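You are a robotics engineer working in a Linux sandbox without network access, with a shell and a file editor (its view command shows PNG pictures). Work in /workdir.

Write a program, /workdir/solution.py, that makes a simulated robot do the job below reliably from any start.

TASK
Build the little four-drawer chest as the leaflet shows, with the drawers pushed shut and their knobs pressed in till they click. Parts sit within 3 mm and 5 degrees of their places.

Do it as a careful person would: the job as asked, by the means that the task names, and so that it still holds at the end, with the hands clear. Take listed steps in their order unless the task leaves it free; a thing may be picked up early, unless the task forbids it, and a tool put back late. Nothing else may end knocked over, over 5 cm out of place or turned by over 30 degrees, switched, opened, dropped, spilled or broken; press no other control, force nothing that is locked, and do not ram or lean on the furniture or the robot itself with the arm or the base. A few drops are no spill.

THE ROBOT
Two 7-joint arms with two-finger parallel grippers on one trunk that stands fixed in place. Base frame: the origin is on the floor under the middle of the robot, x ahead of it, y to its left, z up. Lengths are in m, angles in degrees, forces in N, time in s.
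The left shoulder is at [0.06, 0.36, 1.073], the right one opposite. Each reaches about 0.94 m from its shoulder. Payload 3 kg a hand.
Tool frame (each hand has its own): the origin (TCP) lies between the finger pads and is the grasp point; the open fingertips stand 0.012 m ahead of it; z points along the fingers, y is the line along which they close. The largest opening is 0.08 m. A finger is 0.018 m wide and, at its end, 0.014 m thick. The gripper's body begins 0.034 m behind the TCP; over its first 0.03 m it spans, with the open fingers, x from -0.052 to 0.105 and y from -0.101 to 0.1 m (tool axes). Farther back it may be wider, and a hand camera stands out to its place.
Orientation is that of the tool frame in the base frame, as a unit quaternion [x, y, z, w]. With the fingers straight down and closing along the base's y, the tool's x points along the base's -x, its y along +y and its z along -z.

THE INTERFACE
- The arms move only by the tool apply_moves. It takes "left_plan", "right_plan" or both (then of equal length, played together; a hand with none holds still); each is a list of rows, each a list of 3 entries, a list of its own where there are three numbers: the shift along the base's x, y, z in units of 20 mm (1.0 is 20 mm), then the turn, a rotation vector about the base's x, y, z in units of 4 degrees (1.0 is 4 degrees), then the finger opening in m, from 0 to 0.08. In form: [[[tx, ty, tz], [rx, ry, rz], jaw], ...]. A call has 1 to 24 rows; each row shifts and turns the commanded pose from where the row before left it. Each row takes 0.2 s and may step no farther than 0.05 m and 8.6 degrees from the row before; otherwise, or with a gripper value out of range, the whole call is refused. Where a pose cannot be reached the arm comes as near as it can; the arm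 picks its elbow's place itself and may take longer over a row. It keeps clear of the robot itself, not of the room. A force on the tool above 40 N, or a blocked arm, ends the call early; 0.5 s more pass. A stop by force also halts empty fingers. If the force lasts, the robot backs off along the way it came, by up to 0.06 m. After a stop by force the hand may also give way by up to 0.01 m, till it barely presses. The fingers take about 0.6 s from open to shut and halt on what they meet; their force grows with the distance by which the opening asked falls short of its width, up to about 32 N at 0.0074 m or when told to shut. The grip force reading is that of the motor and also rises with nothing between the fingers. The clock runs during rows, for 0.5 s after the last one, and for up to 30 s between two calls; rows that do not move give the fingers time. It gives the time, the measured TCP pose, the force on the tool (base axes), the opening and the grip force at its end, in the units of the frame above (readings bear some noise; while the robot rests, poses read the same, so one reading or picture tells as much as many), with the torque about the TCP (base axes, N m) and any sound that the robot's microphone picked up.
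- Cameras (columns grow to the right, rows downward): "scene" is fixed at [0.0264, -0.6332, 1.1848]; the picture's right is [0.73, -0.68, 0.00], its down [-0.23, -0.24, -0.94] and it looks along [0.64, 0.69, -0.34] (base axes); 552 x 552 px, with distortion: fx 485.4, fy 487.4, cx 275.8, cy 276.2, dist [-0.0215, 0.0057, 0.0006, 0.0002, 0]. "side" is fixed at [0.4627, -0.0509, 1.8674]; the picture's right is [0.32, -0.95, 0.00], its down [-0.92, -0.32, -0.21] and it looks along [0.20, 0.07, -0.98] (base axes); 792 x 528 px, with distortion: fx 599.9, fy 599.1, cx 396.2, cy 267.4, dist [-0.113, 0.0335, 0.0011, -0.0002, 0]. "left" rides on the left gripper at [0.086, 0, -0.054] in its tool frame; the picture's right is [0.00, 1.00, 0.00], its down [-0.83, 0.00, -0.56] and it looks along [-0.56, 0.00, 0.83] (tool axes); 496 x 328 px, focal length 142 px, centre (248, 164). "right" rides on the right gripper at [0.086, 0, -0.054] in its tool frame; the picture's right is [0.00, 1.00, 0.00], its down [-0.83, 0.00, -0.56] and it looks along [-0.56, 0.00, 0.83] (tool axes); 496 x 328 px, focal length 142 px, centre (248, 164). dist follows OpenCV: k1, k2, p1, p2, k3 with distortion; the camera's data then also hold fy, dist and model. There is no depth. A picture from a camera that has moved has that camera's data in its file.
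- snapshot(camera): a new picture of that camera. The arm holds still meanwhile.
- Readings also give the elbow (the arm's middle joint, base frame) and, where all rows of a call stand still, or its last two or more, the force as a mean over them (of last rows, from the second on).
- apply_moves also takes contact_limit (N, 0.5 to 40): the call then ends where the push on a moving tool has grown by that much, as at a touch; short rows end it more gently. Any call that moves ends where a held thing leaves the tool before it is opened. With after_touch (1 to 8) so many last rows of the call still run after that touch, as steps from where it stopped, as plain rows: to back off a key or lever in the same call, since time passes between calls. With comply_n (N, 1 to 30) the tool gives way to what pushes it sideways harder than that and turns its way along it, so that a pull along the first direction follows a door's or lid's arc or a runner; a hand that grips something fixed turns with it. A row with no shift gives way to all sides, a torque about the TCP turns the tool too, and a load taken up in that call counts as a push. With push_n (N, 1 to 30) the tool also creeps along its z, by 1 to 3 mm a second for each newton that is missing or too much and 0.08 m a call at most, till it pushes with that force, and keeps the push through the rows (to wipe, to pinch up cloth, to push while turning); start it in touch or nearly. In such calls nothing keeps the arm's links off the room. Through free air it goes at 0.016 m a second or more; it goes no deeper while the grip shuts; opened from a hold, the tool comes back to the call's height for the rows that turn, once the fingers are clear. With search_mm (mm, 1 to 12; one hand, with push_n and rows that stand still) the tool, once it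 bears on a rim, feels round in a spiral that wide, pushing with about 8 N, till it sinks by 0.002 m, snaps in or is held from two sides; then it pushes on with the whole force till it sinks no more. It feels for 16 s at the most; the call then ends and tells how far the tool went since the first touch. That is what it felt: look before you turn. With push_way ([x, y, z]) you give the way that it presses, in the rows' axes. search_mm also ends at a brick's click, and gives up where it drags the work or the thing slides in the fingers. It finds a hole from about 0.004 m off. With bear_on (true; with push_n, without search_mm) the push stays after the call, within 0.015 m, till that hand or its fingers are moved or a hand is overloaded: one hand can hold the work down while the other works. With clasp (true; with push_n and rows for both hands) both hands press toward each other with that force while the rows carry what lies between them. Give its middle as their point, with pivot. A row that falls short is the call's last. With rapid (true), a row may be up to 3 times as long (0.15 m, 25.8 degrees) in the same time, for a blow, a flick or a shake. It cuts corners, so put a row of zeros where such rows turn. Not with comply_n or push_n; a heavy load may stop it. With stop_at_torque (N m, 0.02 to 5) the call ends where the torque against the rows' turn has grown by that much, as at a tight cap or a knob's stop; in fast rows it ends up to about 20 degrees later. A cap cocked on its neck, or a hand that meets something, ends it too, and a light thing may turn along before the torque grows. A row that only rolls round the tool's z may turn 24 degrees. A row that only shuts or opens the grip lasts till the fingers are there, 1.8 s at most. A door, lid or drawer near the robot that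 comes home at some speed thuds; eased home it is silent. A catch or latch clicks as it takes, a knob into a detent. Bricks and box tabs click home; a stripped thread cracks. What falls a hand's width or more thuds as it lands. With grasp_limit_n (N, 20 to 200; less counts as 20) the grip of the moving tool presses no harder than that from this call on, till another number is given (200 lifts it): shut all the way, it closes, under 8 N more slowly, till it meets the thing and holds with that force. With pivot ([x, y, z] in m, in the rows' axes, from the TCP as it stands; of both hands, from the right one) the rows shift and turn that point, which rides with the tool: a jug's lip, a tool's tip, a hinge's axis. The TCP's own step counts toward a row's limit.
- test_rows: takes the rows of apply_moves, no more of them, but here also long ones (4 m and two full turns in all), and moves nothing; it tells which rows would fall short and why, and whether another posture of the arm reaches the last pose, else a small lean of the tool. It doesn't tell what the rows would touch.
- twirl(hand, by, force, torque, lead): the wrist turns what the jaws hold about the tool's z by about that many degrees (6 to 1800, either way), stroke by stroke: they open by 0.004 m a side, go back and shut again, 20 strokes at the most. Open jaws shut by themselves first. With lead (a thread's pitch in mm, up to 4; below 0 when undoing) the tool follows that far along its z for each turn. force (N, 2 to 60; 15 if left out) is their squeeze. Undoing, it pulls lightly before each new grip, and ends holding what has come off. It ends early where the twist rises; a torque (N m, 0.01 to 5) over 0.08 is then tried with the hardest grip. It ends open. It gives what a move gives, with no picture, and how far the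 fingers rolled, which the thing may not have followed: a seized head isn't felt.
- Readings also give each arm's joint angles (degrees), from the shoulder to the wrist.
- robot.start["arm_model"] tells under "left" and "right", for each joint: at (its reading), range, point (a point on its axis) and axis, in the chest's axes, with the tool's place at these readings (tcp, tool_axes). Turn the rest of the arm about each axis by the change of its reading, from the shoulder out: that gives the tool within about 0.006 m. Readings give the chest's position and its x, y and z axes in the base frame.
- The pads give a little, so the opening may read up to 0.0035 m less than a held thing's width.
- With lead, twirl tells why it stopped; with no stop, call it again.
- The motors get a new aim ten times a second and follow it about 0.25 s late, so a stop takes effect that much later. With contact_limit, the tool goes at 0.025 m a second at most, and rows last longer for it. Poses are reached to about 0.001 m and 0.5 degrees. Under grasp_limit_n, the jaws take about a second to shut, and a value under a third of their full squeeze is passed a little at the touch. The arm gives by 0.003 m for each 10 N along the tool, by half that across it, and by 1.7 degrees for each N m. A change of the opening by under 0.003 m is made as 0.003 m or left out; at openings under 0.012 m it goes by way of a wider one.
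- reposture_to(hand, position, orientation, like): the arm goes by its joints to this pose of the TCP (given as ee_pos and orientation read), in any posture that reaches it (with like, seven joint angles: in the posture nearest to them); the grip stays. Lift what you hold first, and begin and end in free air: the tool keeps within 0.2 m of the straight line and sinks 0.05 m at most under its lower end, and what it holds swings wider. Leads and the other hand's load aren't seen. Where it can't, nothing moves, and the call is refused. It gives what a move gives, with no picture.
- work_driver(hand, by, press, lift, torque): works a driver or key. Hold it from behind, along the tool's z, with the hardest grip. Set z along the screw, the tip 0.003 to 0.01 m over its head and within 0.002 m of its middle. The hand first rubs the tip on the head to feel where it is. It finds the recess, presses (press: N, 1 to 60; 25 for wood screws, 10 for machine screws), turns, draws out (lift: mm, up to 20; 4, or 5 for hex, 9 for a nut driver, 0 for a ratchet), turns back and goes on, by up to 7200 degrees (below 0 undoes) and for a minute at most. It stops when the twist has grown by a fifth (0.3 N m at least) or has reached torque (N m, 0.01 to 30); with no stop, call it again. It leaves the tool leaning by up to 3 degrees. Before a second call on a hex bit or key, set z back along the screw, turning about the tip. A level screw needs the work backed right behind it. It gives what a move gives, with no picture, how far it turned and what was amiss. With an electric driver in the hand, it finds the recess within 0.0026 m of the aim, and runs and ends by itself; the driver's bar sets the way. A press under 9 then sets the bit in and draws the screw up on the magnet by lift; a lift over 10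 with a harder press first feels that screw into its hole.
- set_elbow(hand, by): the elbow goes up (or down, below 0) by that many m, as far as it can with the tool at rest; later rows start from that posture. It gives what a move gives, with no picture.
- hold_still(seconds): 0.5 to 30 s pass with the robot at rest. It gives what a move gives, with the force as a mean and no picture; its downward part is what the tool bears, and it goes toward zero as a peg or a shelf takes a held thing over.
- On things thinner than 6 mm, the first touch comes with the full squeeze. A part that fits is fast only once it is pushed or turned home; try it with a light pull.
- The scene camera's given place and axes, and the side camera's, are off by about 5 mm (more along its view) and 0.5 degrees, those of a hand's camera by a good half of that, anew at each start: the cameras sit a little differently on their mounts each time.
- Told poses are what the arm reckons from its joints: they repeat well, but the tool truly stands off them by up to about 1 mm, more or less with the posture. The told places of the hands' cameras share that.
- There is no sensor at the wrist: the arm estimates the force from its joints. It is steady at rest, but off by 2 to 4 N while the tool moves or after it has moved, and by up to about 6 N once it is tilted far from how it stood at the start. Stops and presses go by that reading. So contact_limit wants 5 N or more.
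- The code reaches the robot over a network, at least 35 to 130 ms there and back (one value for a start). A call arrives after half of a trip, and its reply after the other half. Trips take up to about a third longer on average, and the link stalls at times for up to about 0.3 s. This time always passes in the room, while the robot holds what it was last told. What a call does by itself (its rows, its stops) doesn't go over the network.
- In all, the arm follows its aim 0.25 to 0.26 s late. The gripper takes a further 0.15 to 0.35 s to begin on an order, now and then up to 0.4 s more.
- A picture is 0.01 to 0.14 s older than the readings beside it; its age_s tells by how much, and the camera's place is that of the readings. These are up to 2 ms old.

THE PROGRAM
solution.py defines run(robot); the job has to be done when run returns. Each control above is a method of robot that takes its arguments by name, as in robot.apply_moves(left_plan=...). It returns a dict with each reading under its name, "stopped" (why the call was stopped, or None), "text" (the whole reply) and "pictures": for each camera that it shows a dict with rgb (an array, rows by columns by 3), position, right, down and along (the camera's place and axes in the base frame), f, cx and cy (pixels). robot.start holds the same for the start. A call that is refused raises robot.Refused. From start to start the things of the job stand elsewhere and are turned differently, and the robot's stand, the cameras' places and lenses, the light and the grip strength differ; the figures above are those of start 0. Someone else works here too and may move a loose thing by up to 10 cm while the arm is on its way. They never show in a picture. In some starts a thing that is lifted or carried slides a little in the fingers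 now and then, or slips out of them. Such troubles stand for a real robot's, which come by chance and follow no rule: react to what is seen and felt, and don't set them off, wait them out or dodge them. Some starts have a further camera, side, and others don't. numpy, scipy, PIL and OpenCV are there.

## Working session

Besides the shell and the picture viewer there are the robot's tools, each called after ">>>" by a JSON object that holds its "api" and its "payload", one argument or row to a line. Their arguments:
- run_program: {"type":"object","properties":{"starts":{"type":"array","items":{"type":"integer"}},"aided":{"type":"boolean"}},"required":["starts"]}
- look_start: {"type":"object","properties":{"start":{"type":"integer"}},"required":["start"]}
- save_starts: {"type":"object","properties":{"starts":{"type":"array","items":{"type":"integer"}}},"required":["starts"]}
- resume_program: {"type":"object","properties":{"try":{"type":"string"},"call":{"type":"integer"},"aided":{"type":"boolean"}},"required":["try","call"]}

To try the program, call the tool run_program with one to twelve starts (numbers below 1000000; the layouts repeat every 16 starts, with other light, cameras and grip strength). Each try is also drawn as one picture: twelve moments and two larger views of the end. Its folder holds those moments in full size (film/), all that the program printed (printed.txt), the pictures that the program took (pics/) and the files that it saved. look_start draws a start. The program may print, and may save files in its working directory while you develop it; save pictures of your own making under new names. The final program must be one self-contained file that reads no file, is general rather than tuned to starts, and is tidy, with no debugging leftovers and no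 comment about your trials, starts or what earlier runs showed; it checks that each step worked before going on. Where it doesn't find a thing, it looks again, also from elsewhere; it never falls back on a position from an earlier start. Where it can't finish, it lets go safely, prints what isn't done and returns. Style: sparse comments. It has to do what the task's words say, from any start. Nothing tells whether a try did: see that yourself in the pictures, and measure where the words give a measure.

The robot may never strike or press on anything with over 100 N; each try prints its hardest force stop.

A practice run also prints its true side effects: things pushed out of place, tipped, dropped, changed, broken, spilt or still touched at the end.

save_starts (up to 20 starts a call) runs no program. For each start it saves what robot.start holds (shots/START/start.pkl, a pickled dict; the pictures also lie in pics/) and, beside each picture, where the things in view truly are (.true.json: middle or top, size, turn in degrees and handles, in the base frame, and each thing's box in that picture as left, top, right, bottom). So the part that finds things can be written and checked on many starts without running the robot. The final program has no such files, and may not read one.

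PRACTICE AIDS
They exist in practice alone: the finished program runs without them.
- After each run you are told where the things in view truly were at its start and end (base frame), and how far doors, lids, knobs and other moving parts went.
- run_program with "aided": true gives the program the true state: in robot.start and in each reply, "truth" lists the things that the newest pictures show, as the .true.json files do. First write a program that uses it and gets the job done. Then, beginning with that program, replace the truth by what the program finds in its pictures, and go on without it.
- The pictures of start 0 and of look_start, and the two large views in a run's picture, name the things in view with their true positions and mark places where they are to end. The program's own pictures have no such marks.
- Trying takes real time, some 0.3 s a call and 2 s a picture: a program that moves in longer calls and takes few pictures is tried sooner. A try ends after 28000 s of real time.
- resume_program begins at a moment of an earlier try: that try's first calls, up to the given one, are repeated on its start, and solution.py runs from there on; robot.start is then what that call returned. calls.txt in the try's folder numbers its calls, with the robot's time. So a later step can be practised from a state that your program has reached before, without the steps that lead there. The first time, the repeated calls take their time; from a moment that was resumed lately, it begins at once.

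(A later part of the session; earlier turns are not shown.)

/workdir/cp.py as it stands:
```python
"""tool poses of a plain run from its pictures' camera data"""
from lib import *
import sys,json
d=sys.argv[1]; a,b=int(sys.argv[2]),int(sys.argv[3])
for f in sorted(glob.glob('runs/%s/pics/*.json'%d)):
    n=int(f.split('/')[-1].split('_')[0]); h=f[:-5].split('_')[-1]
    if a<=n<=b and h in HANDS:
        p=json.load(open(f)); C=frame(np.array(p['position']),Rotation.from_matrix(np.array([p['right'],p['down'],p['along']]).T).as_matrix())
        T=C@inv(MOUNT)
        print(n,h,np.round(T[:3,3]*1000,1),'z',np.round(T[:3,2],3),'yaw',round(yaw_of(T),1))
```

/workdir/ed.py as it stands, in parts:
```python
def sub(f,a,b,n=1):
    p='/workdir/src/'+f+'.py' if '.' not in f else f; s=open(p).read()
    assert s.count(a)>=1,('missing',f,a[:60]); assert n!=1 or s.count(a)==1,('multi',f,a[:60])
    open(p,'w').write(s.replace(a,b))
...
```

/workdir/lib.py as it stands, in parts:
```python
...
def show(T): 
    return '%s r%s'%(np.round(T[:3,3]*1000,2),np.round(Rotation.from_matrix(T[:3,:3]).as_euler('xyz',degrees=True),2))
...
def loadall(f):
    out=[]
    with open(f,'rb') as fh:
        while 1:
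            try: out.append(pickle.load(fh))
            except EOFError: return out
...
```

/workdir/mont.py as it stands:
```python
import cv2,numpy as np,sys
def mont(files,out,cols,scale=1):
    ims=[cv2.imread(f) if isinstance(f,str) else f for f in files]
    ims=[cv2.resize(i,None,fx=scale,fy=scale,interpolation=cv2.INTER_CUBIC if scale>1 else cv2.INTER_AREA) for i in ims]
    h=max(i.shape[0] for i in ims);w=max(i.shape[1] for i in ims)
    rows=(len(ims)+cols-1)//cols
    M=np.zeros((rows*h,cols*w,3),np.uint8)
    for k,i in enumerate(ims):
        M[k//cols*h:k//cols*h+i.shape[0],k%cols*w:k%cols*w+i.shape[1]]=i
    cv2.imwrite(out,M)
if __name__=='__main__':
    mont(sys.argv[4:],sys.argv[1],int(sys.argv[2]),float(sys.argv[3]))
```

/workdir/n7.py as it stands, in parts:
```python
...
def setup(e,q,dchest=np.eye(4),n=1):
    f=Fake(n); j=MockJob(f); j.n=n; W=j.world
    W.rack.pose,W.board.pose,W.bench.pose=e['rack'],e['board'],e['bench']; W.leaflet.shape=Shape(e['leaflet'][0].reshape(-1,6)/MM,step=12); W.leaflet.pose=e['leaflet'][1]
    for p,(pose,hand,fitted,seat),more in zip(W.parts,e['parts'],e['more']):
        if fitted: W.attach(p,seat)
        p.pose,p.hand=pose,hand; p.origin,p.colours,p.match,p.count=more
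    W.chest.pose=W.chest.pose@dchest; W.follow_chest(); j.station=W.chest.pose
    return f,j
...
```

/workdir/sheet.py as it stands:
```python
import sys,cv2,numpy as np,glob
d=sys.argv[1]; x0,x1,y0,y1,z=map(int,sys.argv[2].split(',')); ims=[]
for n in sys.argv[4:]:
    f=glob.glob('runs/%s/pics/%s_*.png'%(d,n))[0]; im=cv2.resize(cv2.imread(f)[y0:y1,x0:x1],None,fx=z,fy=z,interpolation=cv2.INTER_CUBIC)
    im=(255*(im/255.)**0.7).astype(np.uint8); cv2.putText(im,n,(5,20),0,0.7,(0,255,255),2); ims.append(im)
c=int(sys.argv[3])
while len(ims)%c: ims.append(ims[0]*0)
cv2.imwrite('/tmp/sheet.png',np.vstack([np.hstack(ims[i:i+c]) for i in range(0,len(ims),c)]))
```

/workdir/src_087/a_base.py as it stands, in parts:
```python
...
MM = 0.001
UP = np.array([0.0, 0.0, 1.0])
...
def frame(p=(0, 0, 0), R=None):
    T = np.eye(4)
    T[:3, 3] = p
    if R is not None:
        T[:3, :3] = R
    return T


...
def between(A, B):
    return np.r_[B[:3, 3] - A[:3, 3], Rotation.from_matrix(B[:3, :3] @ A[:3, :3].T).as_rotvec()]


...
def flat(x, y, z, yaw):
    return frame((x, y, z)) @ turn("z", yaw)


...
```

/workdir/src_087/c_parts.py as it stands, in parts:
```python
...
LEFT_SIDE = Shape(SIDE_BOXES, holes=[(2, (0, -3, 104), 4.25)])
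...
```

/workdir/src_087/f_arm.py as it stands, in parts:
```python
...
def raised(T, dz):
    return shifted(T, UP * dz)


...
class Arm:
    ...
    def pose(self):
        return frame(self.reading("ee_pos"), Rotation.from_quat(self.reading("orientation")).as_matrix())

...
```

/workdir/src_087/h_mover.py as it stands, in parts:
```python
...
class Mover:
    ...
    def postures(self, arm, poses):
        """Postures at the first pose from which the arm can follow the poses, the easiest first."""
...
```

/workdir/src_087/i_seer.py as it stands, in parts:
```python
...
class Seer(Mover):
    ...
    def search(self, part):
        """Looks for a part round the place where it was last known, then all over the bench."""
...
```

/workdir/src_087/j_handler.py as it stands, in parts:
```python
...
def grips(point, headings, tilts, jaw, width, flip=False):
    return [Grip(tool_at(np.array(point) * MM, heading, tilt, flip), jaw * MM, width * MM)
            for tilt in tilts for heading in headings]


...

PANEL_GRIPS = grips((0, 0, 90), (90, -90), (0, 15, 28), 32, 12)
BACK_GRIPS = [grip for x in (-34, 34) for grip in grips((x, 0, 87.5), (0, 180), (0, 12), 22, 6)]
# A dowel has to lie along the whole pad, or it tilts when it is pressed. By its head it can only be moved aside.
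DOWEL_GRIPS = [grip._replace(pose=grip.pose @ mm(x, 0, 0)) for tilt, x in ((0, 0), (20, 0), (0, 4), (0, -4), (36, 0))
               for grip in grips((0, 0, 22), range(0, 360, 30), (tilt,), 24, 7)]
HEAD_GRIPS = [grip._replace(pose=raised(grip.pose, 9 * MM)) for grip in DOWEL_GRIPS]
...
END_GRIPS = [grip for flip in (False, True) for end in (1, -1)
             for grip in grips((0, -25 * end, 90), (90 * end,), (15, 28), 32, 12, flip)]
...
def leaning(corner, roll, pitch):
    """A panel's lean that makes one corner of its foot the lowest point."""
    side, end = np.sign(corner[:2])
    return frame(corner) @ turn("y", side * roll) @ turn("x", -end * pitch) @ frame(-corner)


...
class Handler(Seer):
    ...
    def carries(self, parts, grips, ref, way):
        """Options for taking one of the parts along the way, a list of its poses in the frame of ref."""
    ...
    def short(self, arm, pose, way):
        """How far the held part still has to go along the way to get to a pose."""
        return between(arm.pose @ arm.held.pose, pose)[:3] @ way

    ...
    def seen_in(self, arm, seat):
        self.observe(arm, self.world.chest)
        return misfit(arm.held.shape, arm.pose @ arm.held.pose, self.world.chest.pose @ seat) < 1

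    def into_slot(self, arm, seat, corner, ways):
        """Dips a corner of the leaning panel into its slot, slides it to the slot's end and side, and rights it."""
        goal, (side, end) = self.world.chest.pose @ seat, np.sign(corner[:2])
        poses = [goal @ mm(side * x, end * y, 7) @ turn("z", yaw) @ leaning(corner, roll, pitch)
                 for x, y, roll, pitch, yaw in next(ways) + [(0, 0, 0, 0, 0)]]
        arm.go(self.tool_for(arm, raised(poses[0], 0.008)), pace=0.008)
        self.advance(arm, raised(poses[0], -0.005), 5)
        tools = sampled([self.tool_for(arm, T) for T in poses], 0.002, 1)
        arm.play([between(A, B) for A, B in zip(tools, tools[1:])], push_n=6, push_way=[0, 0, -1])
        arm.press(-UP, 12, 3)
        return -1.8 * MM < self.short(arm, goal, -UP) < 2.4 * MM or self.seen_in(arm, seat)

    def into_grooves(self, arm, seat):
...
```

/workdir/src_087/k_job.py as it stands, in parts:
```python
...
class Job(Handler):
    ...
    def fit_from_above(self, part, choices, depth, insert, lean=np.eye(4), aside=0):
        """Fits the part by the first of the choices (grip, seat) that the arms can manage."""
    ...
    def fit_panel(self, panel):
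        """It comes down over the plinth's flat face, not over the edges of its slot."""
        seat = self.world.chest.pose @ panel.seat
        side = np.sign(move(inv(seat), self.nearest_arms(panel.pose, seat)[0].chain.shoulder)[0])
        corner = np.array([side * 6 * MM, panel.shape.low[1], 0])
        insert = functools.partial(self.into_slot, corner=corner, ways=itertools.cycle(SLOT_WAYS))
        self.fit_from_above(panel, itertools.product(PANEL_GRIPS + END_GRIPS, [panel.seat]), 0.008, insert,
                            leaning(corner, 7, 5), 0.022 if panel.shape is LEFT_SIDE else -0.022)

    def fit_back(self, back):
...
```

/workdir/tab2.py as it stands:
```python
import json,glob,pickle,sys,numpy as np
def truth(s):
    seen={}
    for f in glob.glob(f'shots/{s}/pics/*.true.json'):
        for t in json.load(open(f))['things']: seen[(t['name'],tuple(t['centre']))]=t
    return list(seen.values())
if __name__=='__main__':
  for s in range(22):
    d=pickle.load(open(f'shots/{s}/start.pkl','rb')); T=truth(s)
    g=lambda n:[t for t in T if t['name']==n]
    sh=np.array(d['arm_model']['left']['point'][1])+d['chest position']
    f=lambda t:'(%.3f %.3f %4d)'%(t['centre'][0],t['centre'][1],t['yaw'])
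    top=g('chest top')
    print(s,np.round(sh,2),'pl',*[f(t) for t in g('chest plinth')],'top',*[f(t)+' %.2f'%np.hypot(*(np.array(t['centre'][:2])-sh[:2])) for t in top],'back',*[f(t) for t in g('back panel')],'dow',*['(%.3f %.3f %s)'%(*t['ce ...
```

```bash
cd /workdir && cat > p2.py <<'E'
import glob,re,numpy as np
from lib import loadall
rows=[]
for d in sorted(glob.glob('runs/08[23]_*')):
    L=open(d+'/trace.txt').read().split('\n'); E=loadall(d+'/checks.pkl'); level=E[-1]['bench'][2,3]*1000
    k=[i for i,l in enumerate(L) if '# fit_knob' in l]
    for a,b in zip(k,k[1:]+[len(L)]):
        S=L[a:b]
        h=[i for i,l in enumerate(S) if l.startswith('# held') and 'knob' in l and 'plinth' in S[i+1]]
        if not h: continue
        i=h[-1]; vec=lambda l,n=0: np.array(re.findall(r'\[([^\]]*)\]',re.sub(r'\{.*?\}','',l))[n].replace(',',' ').split(),float)
        off=vec(S[i]); ch=vec(S[i+1]); R=[l for l in S[i+2:] if l and l[0]!='#']
        cl=[l for l in R if 'contact_limit' in l]; se=[l for l in R if 'search_mm' in l]
        rel=[l for l in R if re.search(r'w0\.0(29|30|28)',l)]
        if not rel: continue
        p0,p1=vec(cl[0]),vec(rel[1]); yaw=np.radians(vec(cl[0],1)[2])
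        dd=p1-p0; dy=dd[1]*np.cos(yaw)-dd[0]*np.sin(yaw)
        up=p0[2]>820; zn=level+(73 if up else 22)+22+11
        went=vec(se[0],3)*1000 if se and 'went' in se[0] else None
        rows.append((dy,dd[2],p1[2]-zn,p0[2]-zn))
        print(d[-3:],'up' if up else 'lo','off',off,'dy %.1f dz %.1f | z-nom aim %.1f end %.1f'%(dy,dd[2],p0[2]-zn,p1[2]-zn),'lev %.1f ch %.1f'%(level,ch[2]),went, len([l for l in R if 'push_n' in l]))
rows=np.array(rows); print(rows.mean(0),rows.std(0))
E
OMP_NUM_THREADS=1 python3 p2.py
```

```text
102 lo off [ 0.   0.6 -0.7] dy -0.4 dz 0.4 | z-nom aim -0.3 end 0.1 lev 738.7 ch 738.0 None 0
102 lo off [ 0.   0.6 -0.3] dy 0.0 dz -0.2 | z-nom aim 0.5 end 0.3 lev 738.7 ch 738.8 None 0
102 up off [-0.1  0.2  0.6] dy 0.2 dz 0.2 | z-nom aim -0.9 end -0.7 lev 738.7 ch 738.2 None 0
102 up off [-0.1  1.  -0.6] dy 0.5 dz -0.1 | z-nom aim -0.4 end -0.5 lev 738.7 ch 737.8 None 0
103 lo off [-0.  -0.5 -0.4] dy 0.1 dz 1.4 | z-nom aim -0.7 end 0.7 lev 740.1 ch 739.0 [ 6.2 -0.9  0.8] 1
103 lo off [-0.1  0.6 -0.4] dy -0.4 dz 0.4 | z-nom aim -0.6 end -0.2 lev 740.1 ch 739.5 None 0
103 up off [-0.   0.6 -0.5] dy 0.0 dz 0.6 | z-nom aim -0.4 end 0.2 lev 740.1 ch 739.4 [ 6.  -0.5  0.9] 1
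103 up off [ 0.  -0.8  0. ] dy -0.1 dz 0.4 | z-nom aim -0.8 end -0.4 lev 740.1 ch 739.6 None 0
104 lo off [-0.   0.5 -0.3] dy 0.0 dz 0.7 | z-nom aim -0.9 end -0.2 lev 740.3 ch 739.9 None 0
104 lo off [ 0.3 -5.2  0.3] dy -1.7 dz -0.6 | z-nom aim 0.0 end -0.6 lev 740.3 ch 740.3 [ 7.4 -2.1  0.2] 1
104 up off [ 0.  -6.  -0.7] dy 0.2 dz -0.1 | z-nom aim 0.3 end 0.2 lev 740.3 ch 740.0 [0.8 0.3 0.1] 1
104 up off [ 0.   0.1 -0.3] dy 0.2 dz 0.0 | z-nom aim -0.5 end -0.5 lev 740.3 ch 739.8 None 1
105 lo off [-0.1  0.2  0.2] dy -0.1 dz 0.4 | z-nom aim -0.8 end -0.4 lev 739.7 ch 740.0 None 0
105 lo off [-0.1  0.2 -0.3] dy 0.5 dz 0.0 | z-nom aim 0.4 end 0.4 lev 739.7 ch 739.9 None 0
105 up off [-0.1  0.6 -0. ] dy 0.8 dz 1.0 | z-nom aim -0.3 end 0.7 lev 739.7 ch 739.6 None 1
105 up off [-0.   1.   0.1] dy -0.8 dz -0.1 | z-nom aim 0.4 end 0.3 lev 739.7 ch 739.6 None 0
106 lo off [ 0.1 -6.7 -1.5] dy 0.0 dz 0.5 | z-nom aim 1.5 end 2.0 lev 738.2 ch 738.2 None 0
106 lo off [ 0.  -0.8  0.3] dy -0.0 dz 0.2 | z-nom aim -0.2 end 0.0 lev 738.2 ch 738.1 None 0
106 up off [ 0.  -0.2 -0. ] dy 0.4 dz -1.2 | z-nom aim 1.0 end -0.2 lev 738.2 ch 738.7 [ 0.8 -0.4 -0.4] 1
106 up off [ -0.2 -13.   -1.7] dy 0.8 dz -0.3 | z-nom aim 1.5 end 1.2 lev 738.2 ch 738.8 [ 0.8  0.1 -0.6] 1
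107 lo off [-0.   1.1  0.3] dy 0.0 dz 0.2 | z-nom aim -1.0 end -0.8 lev 739.1 ch 738.5 None 0
107 lo off [ 0.   0.6 -0.1] dy 0.1 dz 0.0 | z-nom aim -0.4 end -0.4 lev 739.1 ch 738.9 None 0
107 up off [-0.   1.2 -0.6] dy -0.4 dz -0.8 | z-nom aim 1.1 end 0.3 lev 739.1 ch 738.9 [0.8 0.2 0.2] 1
107 up off [-0.   0.1 -0.1] dy -0.2 dz -0.3 | z-nom aim 0.2 end -0.1 lev 739.1 ch 738.9 None 0
108 lo off [0.  0.4 0.1] dy -0.5 dz 0.3 | z-nom aim -1.2 end -0.9 lev 740.1 ch 739.0 None 0
108 lo off [-0.   0.8  0.3] dy -0.2 dz 1.1 | z-nom aim -1.2 end -0.1 lev 740.1 ch 739.3 [ 6.1 -0.9  0.9] 1
108 up off [-0.  -5.5  0.5] dy -0.1 dz 0.1 | z-nom aim -0.7 end -0.6 lev 740.1 ch 740.2 None 0
108 up off [-0.   0.6  0. ] dy 2.4 dz -0.1 | z-nom aim -0.8 end -0.9 lev 740.1 ch 739.6 [ 7.5  1.2 -0.4] 1
109 lo off [ 0.1 -0.2  0.4] dy 0.0 dz 0.3 | z-nom aim -0.5 end -0.2 lev 739.9 ch 740.0 None 0
109 lo off [ 0.   0.4 -0.2] dy -2.2 dz -0.9 | z-nom aim 0.9 end -0.0 lev 739.9 ch 740.4 [ 7.5 -2.9  0.1] 1
109 up off [-0.   0.2  0.4] dy 0.4 dz 0.0 | z-nom aim -0.0 end -0.0 lev 739.9 ch 739.9 None 0
109 up off [ 0.  -0.1  0.2] dy 0.8 dz 1.1 | z-nom aim -0.8 end 0.3 lev 739.9 ch 739.9 None 0
110 lo off [-0.  -0.3 -0.4] dy 0.3 dz -0.7 | z-nom aim 0.9 end 0.2 lev 740.6 ch 740.6 [ 0.8 -0.4  0.4] 1
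110 lo off [ 0.1 -0.  -0.4] dy -1.8 dz 0.8 | z-nom aim -0.2 end 0.6 lev 740.6 ch 740.0 [ 7.8 -2.5  0.9] 1
110 up off [ 0.1  0.4 -0. ] dy -0.0 dz 0.4 | z-nom aim -0.5 end -0.1 lev 740.6 ch 739.5 [ 6.5 -1.1  0.5] 1
110 up off [ 0.   0.9 -0.1] dy 0.2 dz 0.1 | z-nom aim -0.1 end 0.0 lev 740.6 ch 740.7 None 0
111 lo off [0.1 0.9 0.1] dy 0.5 dz 0.9 | z-nom aim -0.9 end -0.0 lev 739.2 ch 738.9 [ 0.6 -0.3  0.6] 1
111 lo off [-0.1  1.3 -0.5] dy 0.7 dz 1.5 | z-nom aim 0.2 end 1.7 lev 739.2 ch 739.3 None 1
111 up off [ 0.   0.2 -0.1] dy 0.1 dz 0.0 | z-nom aim 1.4 end 1.4 lev 739.2 ch 740.1 None 1
111 up off [ 0.1  2.4 -0.3] dy 0.1 dz 2.0 | z-nom aim -0.0 end 2.0 lev 739.2 ch 739.2 None 1
112 lo off [-0.1  0.2 -0.7] dy 0.1 dz 0.7 | z-nom aim 0.7 end 1.4 lev 738.2 ch 738.8 None 0
112 lo off [-0.   0.6 -0.4] dy 0.2 dz 0.6 | z-nom aim 1.0 end 1.6 lev 738.2 ch 739.1 None 0
112 up off [-0.  -0.2  0. ] dy -0.2 dz 0.2 | z-nom aim 0.5 end 0.7 lev 738.2 ch 738.8 None 0
112 up off [-0.   1.   0.5] dy 1.1 dz 1.5 | z-nom aim -1.1 end 0.4 lev 738.2 ch 738.2 None 1
113 lo off [-0.1  0.3 -0.4] dy 1.5 dz 0.5 | z-nom aim -0.0 end 0.5 lev 739.3 ch 739.3 None 1
113 lo off [0.1 1.8 0.5] dy 0.1 dz 0.5 | z-nom aim -0.1 end 0.4 lev 739.3 ch 739.5 None 0
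113 up off [0.  1.2 0.4] dy -0.1 dz 0.8 | z-nom aim 0.1 end 0.9 lev 739.3 ch 739.7 None 1
113 up off [-0.  -6.4 -1.1] dy 0.2 dz 0.0 | z-nom aim 1.4 end 1.4 lev 739.3 ch 739.2 None 0
114 lo off [-0.1 -1.2 -0.7] dy 0.5 dz 0.1 | z-nom aim 1.3 end 1.4 lev 738.4 ch 739.2 None 0
114 lo off [ 0.  -0.4 -0.5] dy 0.7 dz -0.2 | z-nom aim 1.4 end 1.2 lev 738.4 ch 739.2 None 0
114 up off [ 0.   0.2 -0.1] dy 0.8 dz -0.5 | z-nom aim 1.4 end 0.9 lev 738.4 ch 739.2 None 0
114 up off [-0.  -0.9 -1. ] dy 0.7 dz -0.1 | z-nom aim 2.5 end 2.4 lev 738.4 ch 739.5 None 0
115 lo off [0.  0.6 0. ] dy 0.6 dz 0.0 | z-nom aim -0.3 end -0.3 lev 739.6 ch 739.3 None 0
115 lo off [ 0.  -0.1  0.5] dy -0.1 dz 0.5 | z-nom aim -1.2 end -0.7 lev 739.6 ch 739.1 [ 0.8 -0.5  1. ] 1
115 up off [-0.   0.7 -0. ] dy 0.7 dz 0.5 | z-nom aim -0.6 end -0.1 lev 739.6 ch 739.4 None 0
115 up off [ 0.   0.6 -0.6] dy 0.2 dz -0.3 | z-nom aim 0.6 end 0.3 lev 739.6 ch 739.1 None 0
116 lo off [-0.1  1.3 -0. ] dy -0.6 dz 0.9 | z-nom aim -1.2 end -0.3 lev 739.6 ch 738.8 [ 0.8 -0.3  0.5] 1
116 lo off [-0.  -0.1 -0.1] dy -0.0 dz 0.0 | z-nom aim -0.3 end -0.3 lev 739.6 ch 739.3 None 0
116 up off [-0.  -0.5  0. ] dy 1.4 dz 1.1 | z-nom aim -1.3 end -0.2 lev 739.6 ch 738.6 [1. 0. 1.] 1
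116 up off [-0.  -0.4 -0.8] dy 0.4 dz 1.0 | z-nom aim 0.3 end 1.3 lev 739.6 ch 739.7 None 1
117 lo off [ 0.   0.5 -0.5] dy -0.9 dz 0.5 | z-nom aim 0.6 end 1.1 lev 739.2 ch 739.1 [ 8.8 -2.6  0.6] 1
117 lo off [-0.   0.7  0.1] dy -0.2 dz 0.8 | z-nom aim -0.7 end 0.1 lev 739.2 ch 739.0 [ 0.8 -0.3  0.8] 1
117 up off [-0.1  0.7  0.2] dy 0.5 dz 0.2 | z-nom aim 0.1 end 0.3 lev 739.2 ch 739.2 None 0
117 up off [ -0.1 -12.8   0.5] dy 0.2 dz 0.1 | z-nom aim -0.3 end -0.2 lev 739.2 ch 739.0 [ 1.1 -0.7  0.1] 1
118 lo off [-0.   0.7  0.1] dy 0.2 dz 0.5 | z-nom aim -0.5 end -0.0 lev 739.8 ch 739.2 [ 0.7 -0.3  0.6] 1
118 lo off [0.  0.9 0.4] dy 0.5 dz -0.1 | z-nom aim -0.9 end -1.0 lev 739.8 ch 739.5 None 0
118 up off [ 0.   0.2 -0.2] dy 1.3 dz 1.0 | z-nom aim -0.5 end 0.5 lev 739.8 ch 739.5 [ 0.8 -0.7  0.6] 1
118 up off [ 0.   0.3 -0.2] dy 0.5 dz -0.5 | z-nom aim 0.2 end -0.3 lev 739.8 ch 740.1 None 0
119 lo off [0.  0.4 0.3] dy -0.4 dz 0.8 | z-nom aim -0.9 end -0.1 lev 739.4 ch 738.7 [ 0.7 -0.3  0.8] 1
119 lo off [ 0.1  0.9 -0.7] dy 0.3 dz 0.3 | z-nom aim -0.1 end 0.2 lev 739.4 ch 738.9 None 0
119 up off [ 0.1 -6.6  0.3] dy -0.2 dz -0.4 | z-nom aim -0.2 end -0.6 lev 739.4 ch 739.4 None 0
119 up off [ 0.  -0.3 -0.8] dy -0.1 dz -0.1 | z-nom aim 0.3 end 0.2 lev 739.4 ch 739.5 None 0
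120 lo off [-0.   0.5  0.4] dy 0.4 dz 0.2 | z-nom aim -0.2 end 0.0 lev 739.3 ch 739.3 None 0
120 lo off [0.  0.7 0.1] dy 1.3 dz 1.0 | z-nom aim -1.2 end -0.2 lev 739.3 ch 738.8 [0.8 0.  0.6] 1
120 up off [-0.1 -0.3 -0. ] dy 0.0 dz -0.5 | z-nom aim 0.3 end -0.2 lev 739.3 ch 739.2 [ 0.9 -0.7  0.4] 1
120 up off [-0.   0.4  0.3] dy -0.1 dz 0.2 | z-nom aim 0.2 end 0.4 lev 739.3 ch 739.8 None 0
121 lo off [-0.  -7.1  0.3] dy 0.3 dz 0.3 | z-nom aim -1.5 end -1.2 lev 739.3 ch 738.2 None 0
121 lo off [ 0.   1.2 -0.5] dy 1.7 dz -0.1 | z-nom aim -0.1 end -0.2 lev 739.3 ch 738.6 [1.  0.2 0.3] 1
121 up off [-0.   0.5 -0.6] dy 0.9 dz 0.8 | z-nom aim -0.3 end 0.5 lev 739.3 ch 738.2 [ 6.5 -0.2  1.2] 1
121 up off [-0.1 -6.3  0. ] dy 0.7 dz 0.7 | z-nom aim -1.7 end -1.0 lev 739.3 ch 737.6 [0.7 0.1 0.7] 1
[ 0.19729129  0.28875     0.18897482 -0.09977518] [0.68031124 0.57814223 0.74514864 0.8254588 ]
```

```bash
cd /workdir && cat n7.py; cat mock.py; cat mall.sh; ls -d runs/08[23]_*
```

```text
from mock import *
import json,glob
E=[]
with open('runs/083_start113/checks.pkl','rb') as f:
    while 1:
        try: E.append(pickle.load(f))
        except EOFError: break
def setup(e,q,dchest=np.eye(4),n=1):
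    f=Fake(n); j=MockJob(f); j.n=n; W=j.world
    W.rack.pose,W.board.pose,W.bench.pose=e['rack'],e['board'],e['bench']; W.leaflet.shape=Shape(e['leaflet'][0].reshape(-1,6)/MM,step=12); W.leaflet.pose=e['leaflet'][1]
    for p,(pose,hand,fitted,seat),more in zip(W.parts,e['parts'],e['more']):
        if fitted: W.attach(p,seat)
        p.pose,p.hand=pose,hand; p.origin,p.colours,p.match,p.count=more
    W.chest.pose=W.chest.pose@dchest; W.follow_chest(); j.station=W.chest.pose
    return f,j
if __name__=='__main__':
    e=next(e for e in E if e['k']==21)
    print(show(e['parts'][0][0]))
    p=json.load(open(sorted(glob.glob('runs/084_start129/pics/*right.json'))[-1]))
    T=frame(p['position'],Rotation.from_matrix(np.array([p[k] for k in('right','down','along')]).T).as_matrix())@inv(MOUNT); print(show(T))
    for q3,back in ((36,0.006),(36,0.002),(0,0.006),(0,0.002),(50,0.002)):
        f,j=setup(e,None); W=j.world; L,R=j.arms
        d=next(d for d in W.drawers if d.seat[0,3]<0 and d.seat[2,3]<0.05)
        C=T@inv(d.seat@KNOB_SEAT@mm(0,-38,0)@KNOB_GRIPS[0].pose); W.chest.pose=flat(0.568,-0.3495,W.level,yaw_of(C)); W.follow_chest()
        A=shifted(T,-W.chest.pose[:3,1]*back); q=np.radians([[-17+(36-q3)*0.9,21,q3,151,-120,50,-23]]); q,ok,pts=R.chain.solve(A,q,2)
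        f.T['right'],f.q['right'],f.w['right']=A,q[0],0.03; R.jaw=0.03; f.T['left']=j.home(L); f.q['left']=L.chain.solve(f.T['left'],np.radians([[64,-39,-16,150,-11,67,10]]),5)[0][0]
        R.state.update(f.reply()); R.aim=A; L.aim=L.pose
        print(show(W.chest.pose),np.degrees(q).round(),ok,R.chain.swing(pts),R.leeway(q))
        home=j.home(R)
        for name,B in (('home',home),('aloft',j.aloft(R,A)),('homeR',frame(home[:3,3],A[:3,:3])),('mid',frame((home+A)[:3,3]/2+0.07*UP,A[:3,:3])),('knob',backed(W.knobs[2].pose@SHIFTING_GRIPS[KNOB][0].pose,0.045))):
            print('  ',name,[round(float(j.ease(R,[A]+w,R.joints[None])[0]),1) for w in j.routes(R,B)])
        print([(t.name,m) for m in (0,0.002,0.004,0.008,0.011) for t in j.obstacles(R) if not clear([A],0.03,[t],m)])
"""kinematic mock: perfect perception, own IK. python3 mock.py starts..."""
from lib import *
import sys,time
from tab2 import truth
class Refused(Exception): pass
class Fake:
    Refused=Refused
    def __init__(s,n):
        s.start=pickle.load(open(f'shots/{n}/start.pkl','rb')); st=s.start
        chest=frame(st['chest position'],np.array(st['chest axes']).T)
        s.ch={h:Chain(st['arm_model'][h],chest) for h in HANDS}; s.q={h:np.radians(st[h+'_joint angles']) for h in HANDS}
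        s.T={h:frame(st[h+'_ee_pos'],Rotation.from_quat(st[h+'_orientation']).as_matrix()) for h in HANDS}; s.w={h:0.08 for h in HANDS}; s.t=0; s.log=[]; s.rep=0
    def follow(s,h,plan,fine):
        T,q=s.T[h],s.q[h][None]; ok=True
        for r in plan:
            B=nudged(T,np.r_[np.array(r[0])*0.02,np.radians(r[1])*4])
            if fine: assert np.linalg.norm(r[0])<=2.5001 and np.linalg.norm(r[1])<=2.1501,r
            for X in sampled([T,B],0.05,12)[1:]:
                q,re_,_=s.ch[h].solve(X,q,5)
                if not re_[0] or s.ch[h].margin(q)[0]<8: q,re_,_=s.ch[h].solve(X,q,40)
                ok&=bool(re_[0])
            T=B
        return T,q[0],ok
    def reply(s,text=''):
        d={'stopped':None,'text':text,'time_s':s.t}
        for h in HANDS: d.update({h+'_ee_pos':s.T[h][:3,3],h+'_orientation':Rotation.from_matrix(s.T[h][:3,:3]).as_quat(),h+'_joint angles':np.degrees(s.q[h]),h+'_gripper_width':s.w[h]})
        return d
    def apply_moves(s,**k):
        h='left' if 'left_plan' in k else 'right'; plan=k[h+'_plan']; assert 0<len(plan)<=24
        if 'contact_limit' in k and s.stop: plan=[[list(np.array(r[0])*s.stop),r[1],r[2]] for r in plan]
        s.T[h],s.q[h],ok=s.follow(h,plan,True); s.t+=0.2*len(plan)+0.6
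        if not ok: print('   !short',h,show(s.T[h]),np.degrees(s.q[h]).round())
        s.w[h]=max(plan[-1][2],s.width.get(h,0))
        return s.reply('heard: snap' if k.get('push_n',0)>=12 else '')
    width={}; stop=None
    def test_rows(s,**k):
        h='left' if 'left_plan' in k else 'right'; assert len(k[h+'_plan'])<=24
        return {'text':'' if s.follow(h,k[h+'_plan'],False)[2] else 'fall short'}
    def set_elbow(s,hand,by):
        q=s.q[hand].copy(); q[2]*=0.3; q2,ok,_=s.ch[hand].solve(s.T[hand],q[None],30)
        if ok[0]: s.q[hand]=q2[0]
        return s.reply()
    def reposture_to(s,hand,position,orientation,like):
        T=frame(position,Rotation.from_quat(orientation).as_matrix()); q,ok,_=s.ch[hand].solve(T,np.radians([like]),40)
        if not ok[0]: raise Refused()
        s.T[hand],s.q[hand]=T,q[0]; s.t+=4; s.rep+=1
        return s.reply()
def layout(n):
    th=truth_things(truth(n%16)+truth(n%16+16) if n%16<6 else truth(n%16)); W={}
    for t in th:
        if not any(apart(t.pose,o.pose)[0]<0.004 for o in W.get(t.shape,[])): W.setdefault(t.shape,[]).append(t)
    return W
EDGE={3,7,8,9,11,13,15}
class MockJob(Job):
    def find_bench(s):
        w=s.world; L=layout(s.n); Rb=turn('z',-45 if s.n%16==1 else 0)
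        w.rack.pose=L[BACK][0].pose@inv(w.panels[3].home)
        ds=L[DRAWER]; M=ds[0].pose; M=min(ds,key=lambda t:(inv(M)@t.pose)[0,3]).pose; w.board.pose=M@inv(w.drawers[0].home)
        y=move(inv(Rb),(w.rack.pose[:3,3]+w.board.pose[:3,3])/2)[1]
        w.bench.pose=Rb@frame((0.595 if s.n%16 in EDGE else 0.545,y,0.74))
        w.leaflet.shape=Shape(np.array([((0.35 if s.n%16 in EDGE else 0.385)+0.3*z,0.6,-0.4,0.4,z,z+0.03) for z in np.arange(0,0.3,0.03)])/MM,step=12)
    def survey(s):
        s.views_from(SURVEY); w=s.world; L=layout(s.n); w.leaflet.pose=w.bench.pose
        for p in w.parts:
            if p.holder: p.pose=p.holder.pose@p.home
        w.chest.pose=L[PLINTH][0].pose; w.top.pose=L[TOP][0].pose
        ds=[frame(t.pose[:3,3]) for t in L[DOWEL]]
        if len(ds)<2: ds.append(w.rack.pose@mm(112,0,9))
        for d,T in zip(w.dowels,ds): d.pose=T
    def sight(s,*a,**k): return 0
    def search(s,p): pass
    def sight_held(s,v,p): p.match=1
    def back_has_shifted(s,a): return False
    def choose_station(s):
        t=time.time(); super().choose_station(); X=inv(s.world.bench.pose)@s.station@inv(FACING); s.note('station(%.0f %.0f %.0f) %.1fs'%(X[0,3]*1e3,X[1,3]*1e3,yaw_of(X),time.time()-t))
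    def note(s,x): print(x,end=' ',flush=True)
    def grasp(s,arm,part,grip):
        s.note('%s:%s%s'%(arm.hand[0].upper(),part.name[:4],'*'*s.robot.rep)); s.robot.rep=0
        g=arm.grip
        def gg(j):
            s.robot.width={arm.hand:grip.width} if j==0 else {}; arm.grip=g; return g(j)
        arm.grip=gg; super().grasp(arm,part,grip)
    def release(s,arm,away): s.robot.width={}; super().release(arm,away)
    def tamp(s,*a): pass
    def strokes(s,path):
        s.note('stroke(%d)'%len(path)); return super().strokes(path)
    def set_down(s,*a): s.note("down"); super().set_down(*a)
    def steady_chest(s):
        if not s.steadying:
            super().steady_chest(); X=inv(s.world.chest.pose)@s.steadying.pose; s.note('hold(%.0f %.0f t%.0f)'%(X[0,3]*1e3,X[1,3]*1e3,np.degrees(np.arccos(min(1,-X[2,2])))))
Arm.look=lambda s:None
fit=locate=lambda *a,**k:None
import lib; lib.refine=lambda *a:1
import lib; lib.fit=lib.locate=fit; lib.misfit=lambda *a:0; World.slot_contrast=lambda *a:1
if __name__=='__main__':
  for n in map(int,sys.argv[1:]):
    t=time.time(); print('==',n,end=' '); f=Fake(n); j=MockJob(f); j.n=n
    try: j.build(); j.withdraw()
    except Trouble as e: print('TROUBLE',e,end=' ')
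    print('| sim %.0f real %.0f'%(f.t,time.time()-t))
export OMP_NUM_THREADS=1; cd /workdir; (python3 mock.py 0 1 2 3 4 5 6 7 > /tmp/m0.txt 2>&1 &  python3 mock.py 8 9 10 11 12 13 14 15 > /tmp/m1.txt 2>&1; wait); cat /tmp/m0.txt /tmp/m1.txt | sed 's/L:left L:righ L:midd L:back/PANELS/; s/R:knob R:knob R:knob R:knob/KNOBS/; s/ station([0-9 ]*) 0.[0-9]s//; s/hold(-*0 42 t0)/H/g' | cut -c1-400 | head -60
runs/082_start102
runs/082_start103
runs/082_start104
runs/082_start105
runs/082_start106
runs/082_start107
runs/082_start108
runs/082_start109
runs/083_start110
runs/083_start111
runs/083_start112
runs/083_start113
runs/083_start114
runs/083_start115
runs/083_start116
runs/083_start117
runs/083_start118
runs/083_start119
runs/083_start120
runs/083_start121
```

```bash
cd /workdir && export OMP_NUM_THREADS=1 && cat > p3.py <<'E'
from n7 import *
E=loadall('runs/082_start107/checks.pkl'); e=[e for e in E if e['name']=='fit_panel'][2]
f,j=setup(e,None,n=11); W=j.world; M,B=W.panels[2:]
print(show(W.chest.pose),show(B.pose),show(M.pose),[show(d.pose) for d in W.dowels])
def options(panel):
    chest=W.chest; corner=np.array([6*MM,panel.shape.low[1],0]); S=panel.seat
    way=[S@frame((-0.022,0,0.026)),raised(S@leaning(corner,7,5),0.004),S]; G=PANEL_GRIPS+END_GRIPS
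    return [i for i,g in enumerate(G) if any(j.postures(a,p) for a,p,_ in j.carries([panel],[g],chest,way))]
for gap in (45,40,37,34,30,26,22,18):
    M.pose=flat(0.692,B.pose[1,3]+gap*MM,W.level+0.009,-90); print(gap,options(M))
E
time python3 p3.py; python3 sheet.py 087_start139 100,400,30,280,2 3 252 257 262
```

```text
[729.21  63.15 739.09] r[ -0.    -0.   -89.55] [693.06 207.94 748.14] r[-0.    0.    2.29] [672.73 347.1  748.14] r[ -0.    -0.   -87.89] ['[ 642.   -110.07  739.14] r[ 0. -0. -0.]', '[648.16 225.72 748.14] r[ 0. -0.  0.]']
45 [0, 1, 2, 3, 6, 7, 8, 10, 11, 12]
40 [2, 6, 7, 10, 11]
37 []
34 []
30 []
26 []
22 []
18 []
real	0m1.987s
user	0m1.927s
sys	0m0.040s
```

View /tmp/sheet.png

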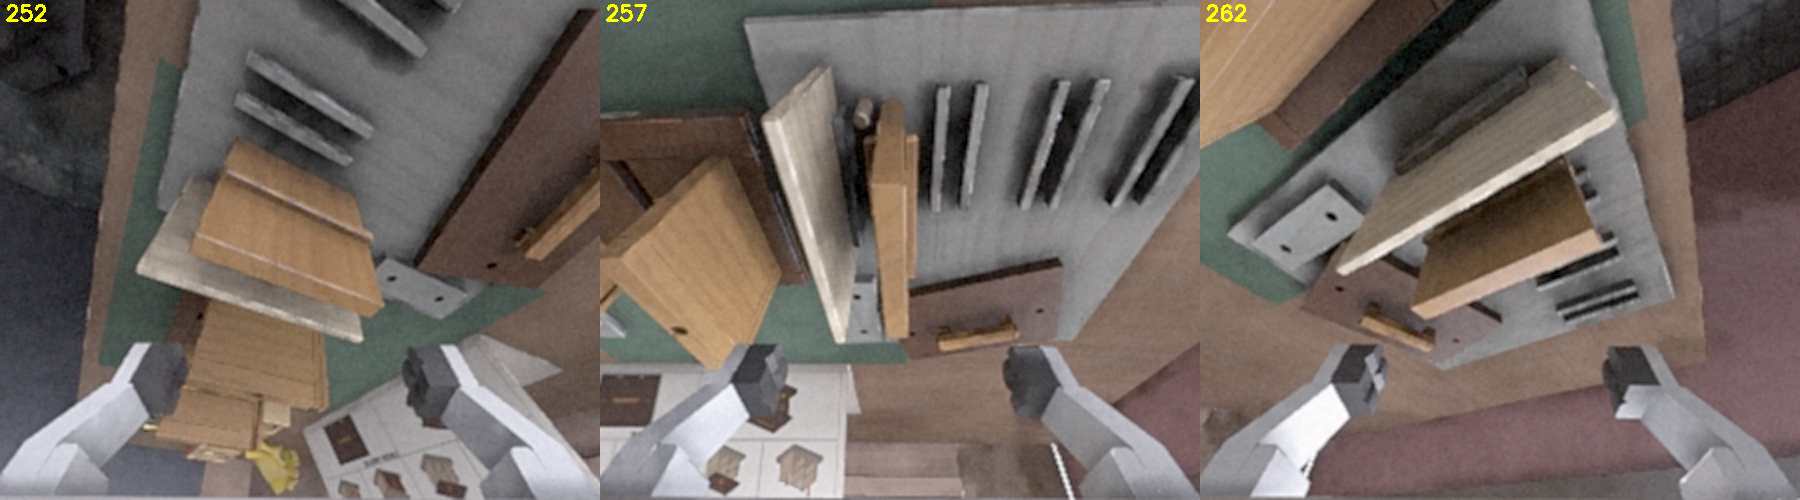

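```bash
cd /workdir && export OMP_NUM_THREADS=1 && cat ed.py && python3 - <<'E'
from ed import *
sub('j_handler.py','''PANEL_GRIPS = grips((0, 0, 90), (90, -90), (0, 15, 28), 32, 12)
''','''PANEL_GRIPS = grips((0, 0, 90), (90, -90), (0, 15, 28), 32, 12)
# For a panel that stands close beside another: barely open, or only by the rim that stands out.
CRAMPED_GRIPS = [grip._replace(aside=aside * MM) for z, aside in ((93, 0), (93, 2), (93, -2), (101, 0), (109.5, 0))
                 for grip in grips((0, 0, z), (90, -90), (0,), 21, 12)]
''')
sub('k_job.py','''        self.fit_from_above(panel, itertools.product(PANEL_GRIPS + END_GRIPS, [panel.seat]), 0.008, insert,
                            leaning(corner, 7, 5), 0.022 if panel.shape is LEFT_SIDE else -0.022)
''','''        self.fit_from_above(panel, itertools.product(PANEL_GRIPS + END_GRIPS + CRAMPED_GRIPS, [panel.seat]), 0.008,
                            insert, leaning(corner, 7, 5), 0.022 if panel.shape is LEFT_SIDE else -0.022)
''')
sub('j_handler.py','''        return -1.8 * MM < self.short(arm, goal, -UP) < 2.4 * MM or self.seen_in(arm, seat)
''','''        # Seen edge on, the panel may seem to hang lower in the fingers than it does.
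        as_seen, as_taken = self.short(arm, goal, -UP), between(goal @ arm.grip_used.pose, arm.pose)[2]
        return as_seen < 2.4 * MM and max(as_seen, as_taken) > -1.8 * MM or self.seen_in(arm, seat)
''')
E
sed -i 's/G=PANEL_GRIPS+END_GRIPS/G=PANEL_GRIPS+END_GRIPS+CRAMPED_GRIPS/' p3.py; python3 p3.py; python3 cp.py 087_start136 600 1400 | grep right | awk '{printf "%s ",$1}'; cat src/d_visionb.py | sed -n 1,191p | grep -n "def brassiness" -A8; cat src/b_shapes.py | sed -n 1,132p
```

```text
def sub(f,a,b,n=1):
    p='/workdir/src/'+f+'.py' if '.' not in f else f; s=open(p).read()
    assert s.count(a)>=1,('missing',f,a[:60]); assert n!=1 or s.count(a)==1,('multi',f,a[:60])
    open(p,'w').write(s.replace(a,b))
def cut(f,a,b,new):
    """replace from the start of a up to (not including) b"""
    p='/workdir/src/'+f+'.py' if '.' not in f else f; s=open(p).read()
    assert s.count(a)==1,('start',f,a,s.count(a)); i=s.index(a); j=s.index(b,i+1) if b else len(s)
    open(p,'w').write(s[:i]+new+s[j:])
[729.21  63.15 739.09] r[ -0.    -0.   -89.55] [693.06 207.94 748.14] r[-0.    0.    2.29] [672.73 347.1  748.14] r[ -0.    -0.   -87.89] ['[ 642.   -110.07  739.14] r[ 0. -0. -0.]', '[648.16 225.72 748.14] r[ 0. -0.  0.]']
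1166 1193 1195 1202 1204 1216 1218 1226 1228 1239 1242 1249 1251 1253 1273 1275 1282 1284 1286 1288 616 618 626 629 644 649 651 658 660 662 674 680 101:def brassiness(rgb):
102-    r, g, b = np.log(cv2.GaussianBlur(rgb, (0, 0), 1) + 15).transpose(2, 0, 1)
103-    return (np.clip(2 * g - r - b - 0.05, 0, 0.25) * np.clip((r - g) / 0.04, 0, 1))[..., None]
104-
105-
106-def tones(rgb):
107-    """Colours as bins of brightness, warmth and greenness."""
108-    r, g, b = np.moveaxis(np.log(np.maximum(rgb, 0) + 8), -1, 0)
109-    bins = [(g - 2) / 0.2, (r - b + 0.4) / 0.06, (2 * g - r - b + 0.4) / 0.04]

# ---------------------------------------------------------------- shapes

class Shape:
    """Boxes (x0, x1, y0, y1, z0, z1), rods and hole rims (axis, centre, radius[, half length]), bare lines. In mm."""

    def __init__(self, boxes=(), rods=(), holes=(), wires=(), step=2.0):
        self.given_rods, self.given_holes = rods, holes
        self.boxes = np.array(boxes, float).reshape(-1, 3, 2) * MM
        self.rods = [(a, np.array(c) * MM, r * MM, h * MM) for a, c, r, h in rods]
        lines = self._box_edges(step * MM)
        for axis, centre, radius, half in self.rods:
            for sign in (-1, 1):
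                end = np.eye(3)[axis] * sign
                lines.append(self._ring(axis, centre + end * half, radius, end, 1))
        for axis, centre, radius in holes:
            centre, side = np.array(centre) * MM, np.eye(3)[axis]
            out = -side if self.holds(centre[None] + side * 2e-4)[0] else side
            lines.append(self._ring(axis, centre, radius * MM, out, 0))
        for a, b in np.array(wires) * MM:
            lines.append((np.linspace(a, b, 8), np.tile(unit(b - a), (8, 1)), np.zeros((8, 3))))
        self.points, self.tangents, self.outward = (np.vstack([l[i] for l in lines]) for i in range(3))
        self.line = np.concatenate([np.full(len(l[0]), i) for i, l in enumerate(lines)])
        self.low, self.high = self.points.min(0), self.points.max(0)
        halves = [(c, np.where(np.arange(3) == a, h, r)) for a, c, r, h in self.rods]
        self.solids = np.vstack([self.boxes] + [np.c_[c - h, c + h][None] for c, h in halves])
        self.middle, self.radius = (self.low + self.high) / 2, np.linalg.norm(self.high - self.low) / 2

    @staticmethod
    def _ring(axis, centre, radius, end, bulge):
        a = np.linspace(0, 2 * np.pi, 24, endpoint=False)[:, None]
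        u, v = np.eye(3)[(axis + 1) % 3], np.eye(3)[(axis + 2) % 3]
        radial = np.cos(a) * u + np.sin(a) * v
        return centre + radius * radial, np.cos(a) * v - np.sin(a) * u, end + bulge * radial

    def _box_edges(self, step):
        spans = {}
        for box, axis in itertools.product(self.boxes, range(3)):
            for a, b in itertools.product(box[(axis + 1) % 3], box[(axis + 2) % 3]):
                spans.setdefault((axis, round(a, 6), round(b, 6)), []).extend(box[axis])
        lines = []
        for (axis, a, b), ends in spans.items():
            t, u, v = np.eye(3)[[axis, (axis + 1) % 3, (axis + 2) % 3]]
            count = max(1, int(round((max(ends) - min(ends)) / step)))
            along = min(ends) + (np.arange(count) + 0.503) / count * (max(ends) - min(ends))
            points = along[:, None] * t + a * u + b * v
            corners = np.array([u + v, u - v, v - u, -u - v])
            filled = np.array([self.holds(points + 5e-5 * c) for c in corners]).T
            keep = filled.sum(1) % 2 == 1
            if keep.any():
                lines.append((points[keep], np.tile(t, (keep.sum(), 1)), -(filled @ corners)[keep]))
        return lines

    def holds(self, points):
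        p = points[:, None]
        return ((p > self.boxes[..., 0]) & (p < self.boxes[..., 1])).all(2).any(1)

    def core(self):
        """Some points scattered through the shape's boxes."""
        points = np.random.default_rng(0).uniform(self.low, self.high, (2000, 3))
        return points[self.holds(points)][:150]

    def alike(self, T):
        """The poses in which the shape takes up about the same room as at T."""
        size = self.high - self.low
        return [T @ frame(self.middle, R) @ frame(-self.middle) for R in Rotation.create_group("O").as_matrix()
                if np.abs(np.abs(R @ size) - size).max() < 0.015]

    def near(self, points, margin):
        p = points[((points > self.low - margin) & (points < self.high + margin)).all(1)][:, None]
        return ((p > self.solids[..., 0] - margin) & (p < self.solids[..., 1] + margin)).all(2).any()

    def distance(self, points):
        """From points to the shape's bounding box."""
        return np.linalg.norm(points - np.clip(points, self.low, self.high), axis=-1)

    def outline(self, eye):
        """Edge samples as seen from eye: the fixed ones and the rods' two sides."""
        parts = [(self.points, self.tangents, self.outward, self.line)]
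        for i, (axis, centre, radius, half) in enumerate(self.rods):
            t = np.eye(3)[axis]
            across = (eye - centre) * (1 - t)
            lean = min(radius / np.linalg.norm(across), 1.0)
            along = np.linspace(-half, half, max(3, int(2 * half / MM)))[1:-1, None] * t
            for sign in (-1, 1):
                out = lean * unit(across) + sign * np.sqrt(1 - lean ** 2) * np.cross(t, unit(across))
                parts.append((centre + radius * out + along, np.tile(t, (len(along), 1)),
                              np.tile(out, (len(along), 1)), np.full(len(along), 900 + 2 * i + (sign > 0))))
        return [np.concatenate(column) for column in zip(*parts)]

    def hides(self, eye, points):
        hidden = boxes_hide(self.boxes, eye, points)
        for axis, centre, radius, half in self.rods:
            side = np.arange(3) != axis
            o, d = eye - centre, points - eye + 1e-12
            a, b = (d[:, side] ** 2).sum(1), d[:, side] @ o[side]
            root = np.sqrt(np.maximum(b * b - a * (o[side] @ o[side] - radius ** 2), 0))
            caps = (np.array([[-half], [half]]) - o[axis]) / d[:, axis]
            near, far = np.maximum((-b - root) / a, caps.min(0)), np.minimum((root - b) / a, caps.max(0))
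            hidden |= (near < far) & (near < 1) & (far > 0)
        return hidden


def boxes_hide(boxes, eye, points):
    t = (boxes[None] - eye[:, None]) / (points - eye + 1e-12)[:, None, :, None]
    near, far = np.minimum(t[..., 0], t[..., 1]).max(2), np.maximum(t[..., 0], t[..., 1]).min(2)
    return ((near < far) & (near < 1) & (far > 0)).any(1)


def touch(a, A, b, B, margin=0.0):
    """Whether shape a at pose A comes within margin of shape b at pose B."""
    X = inv(A) @ B
    if a.distance(move(X, b.middle)) > b.radius + 2 * abs(margin):
        return False
    return a.near(move(X, b.points), margin) or b.near(move(inv(X), a.points), margin)


def mirrored(boxes):
    return [(-b[1], -b[0]) + tuple(b[2:]) for b in boxes]


def joined(members, step=2.0):
    """One shape of several, each given with a pose that is square to the axes."""
    boxes, rods, holes = [], [], []
    for shape, T in members:
        boxes += [np.sort(move(T, box.T), 0).T.ravel().round(6) / MM for box in shape.boxes]
        for kept, given in ((rods, shape.given_rods), (holes, shape.given_holes)):
            kept += [(np.abs(T[:3, axis]).argmax(), move(T, np.array(centre) * MM) / MM, *sizes)
                     for axis, centre, *sizes in given]
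    return Shape(boxes, rods, holes, step=step)
Traceback (most recent call last):
  File "<stdin>", line 2, in <module>
  File "/workdir/ed.py", line 2, in sub
    p='/workdir/src/'+f+'.py' if '.' not in f else f; s=open(p).read()
                                                        ~~~~^^^
FileNotFoundError: [Errno 2] No such file or directory: 'j_handler.py'
Traceback (most recent call last):
  File "/workdir/p3.py", line 10, in <module>
    M.pose=flat(0.692,B.pose[1,3]+gap*MM,W.level+0.009,-90); print(gap,options(M))
                                                                       ~~~~~~~^^^
  File "/workdir/p3.py", line 7, in options
    way=[S@frame((-0.022,0,0.026)),raised(S@leaning(corner,7,5),0.004),S]; G=PANEL_GRIPS+END_GRIPS+CRAMPED_GRIPS
                                                                                                   ^^^^^^^^^^^^^
NameError: name 'CRAMPED_GRIPS' is not defined. Did you mean: 'DRAWER_GRIPS'?
```

```bash
cd /workdir && export OMP_NUM_THREADS=1 && python3 - <<'E'
from ed import *
sub('j_handler','''PANEL_GRIPS = grips((0, 0, 90), (90, -90), (0, 15, 28), 32, 12)
''','''PANEL_GRIPS = grips((0, 0, 90), (90, -90), (0, 15, 28), 32, 12)
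# For a panel that stands close beside another: barely open, or only by the rim that stands out.
CRAMPED_GRIPS = [grip._replace(aside=aside * MM) for z, aside in ((93, 0), (93, 2), (93, -2), (101, 0), (109.5, 0))
                 for grip in grips((0, 0, z), (90, -90), (0,), 21, 12)]
''')
sub('k_job','''        self.fit_from_above(panel, itertools.product(PANEL_GRIPS + END_GRIPS, [panel.seat]), 0.008, insert,
                            leaning(corner, 7, 5), 0.022 if panel.shape is LEFT_SIDE else -0.022)
''','''        self.fit_from_above(panel, itertools.product(PANEL_GRIPS + END_GRIPS + CRAMPED_GRIPS, [panel.seat]), 0.008,
                            insert, leaning(corner, 7, 5), 0.022 if panel.shape is LEFT_SIDE else -0.022)
''')
sub('j_handler','''        return -1.8 * MM < self.short(arm, goal, -UP) < 2.4 * MM or self.seen_in(arm, seat)
''','''        # Seen edge on, the panel may seem to hang lower in the fingers than it does.
        as_seen, as_taken = self.short(arm, goal, -UP), between(goal @ arm.grip_used.pose, arm.pose)[2]
        return as_seen < 2.4 * MM and max(as_seen, as_taken) > -1.8 * MM or self.seen_in(arm, seat)
''')
E
python3 p3.py;  python3 sheet.py 087_start136 188,308,120,230,2 7 1166 1193 1195 1202 1204 1216 1218 1226 1228 1239 1242 1249 1251 1253 1273 1275 1282 1284 1286 1288;  python3 cp.py 087_start136 600 1400 | sort -n | awk '{printf "%s%s ",$1,substr($2,1,1)}'
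```

```text
[729.21  63.15 739.09] r[ -0.    -0.   -89.55] [693.06 207.94 748.14] r[-0.    0.    2.29] [672.73 347.1  748.14] r[ -0.    -0.   -87.89] ['[ 642.   -110.07  739.14] r[ 0. -0. -0.]', '[648.16 225.72 748.14] r[ 0. -0.  0.]']
45 [0, 1, 2, 3, 6, 7, 8, 10, 11, 12, 14, 15, 16, 17, 18, 19, 20, 21, 22, 23]
40 [2, 6, 7, 10, 11, 14, 15, 16, 17, 18, 19, 20, 21, 22, 23]
37 [14, 15, 16, 17, 18, 19, 20, 21, 22, 23]
34 [14, 15, 16, 17, 18, 19, 20, 21, 22, 23]
30 [14, 15, 16, 19, 20, 21, 22, 23]
26 [22, 23]
22 [22, 23]
18 [22, 23]
604l 616r 618r 626r 629r 644r 649r 651r 658r 660r 662r 674r 680r 1158l 1166r 1173l 1182l 1193r 1195r 1202r 1204r 1216r 1218r 1226r 1228r 1239r 1242r 1249r 1251r 1253r 1273r 1275r 1282r 1284r 1286r 1288r 
```

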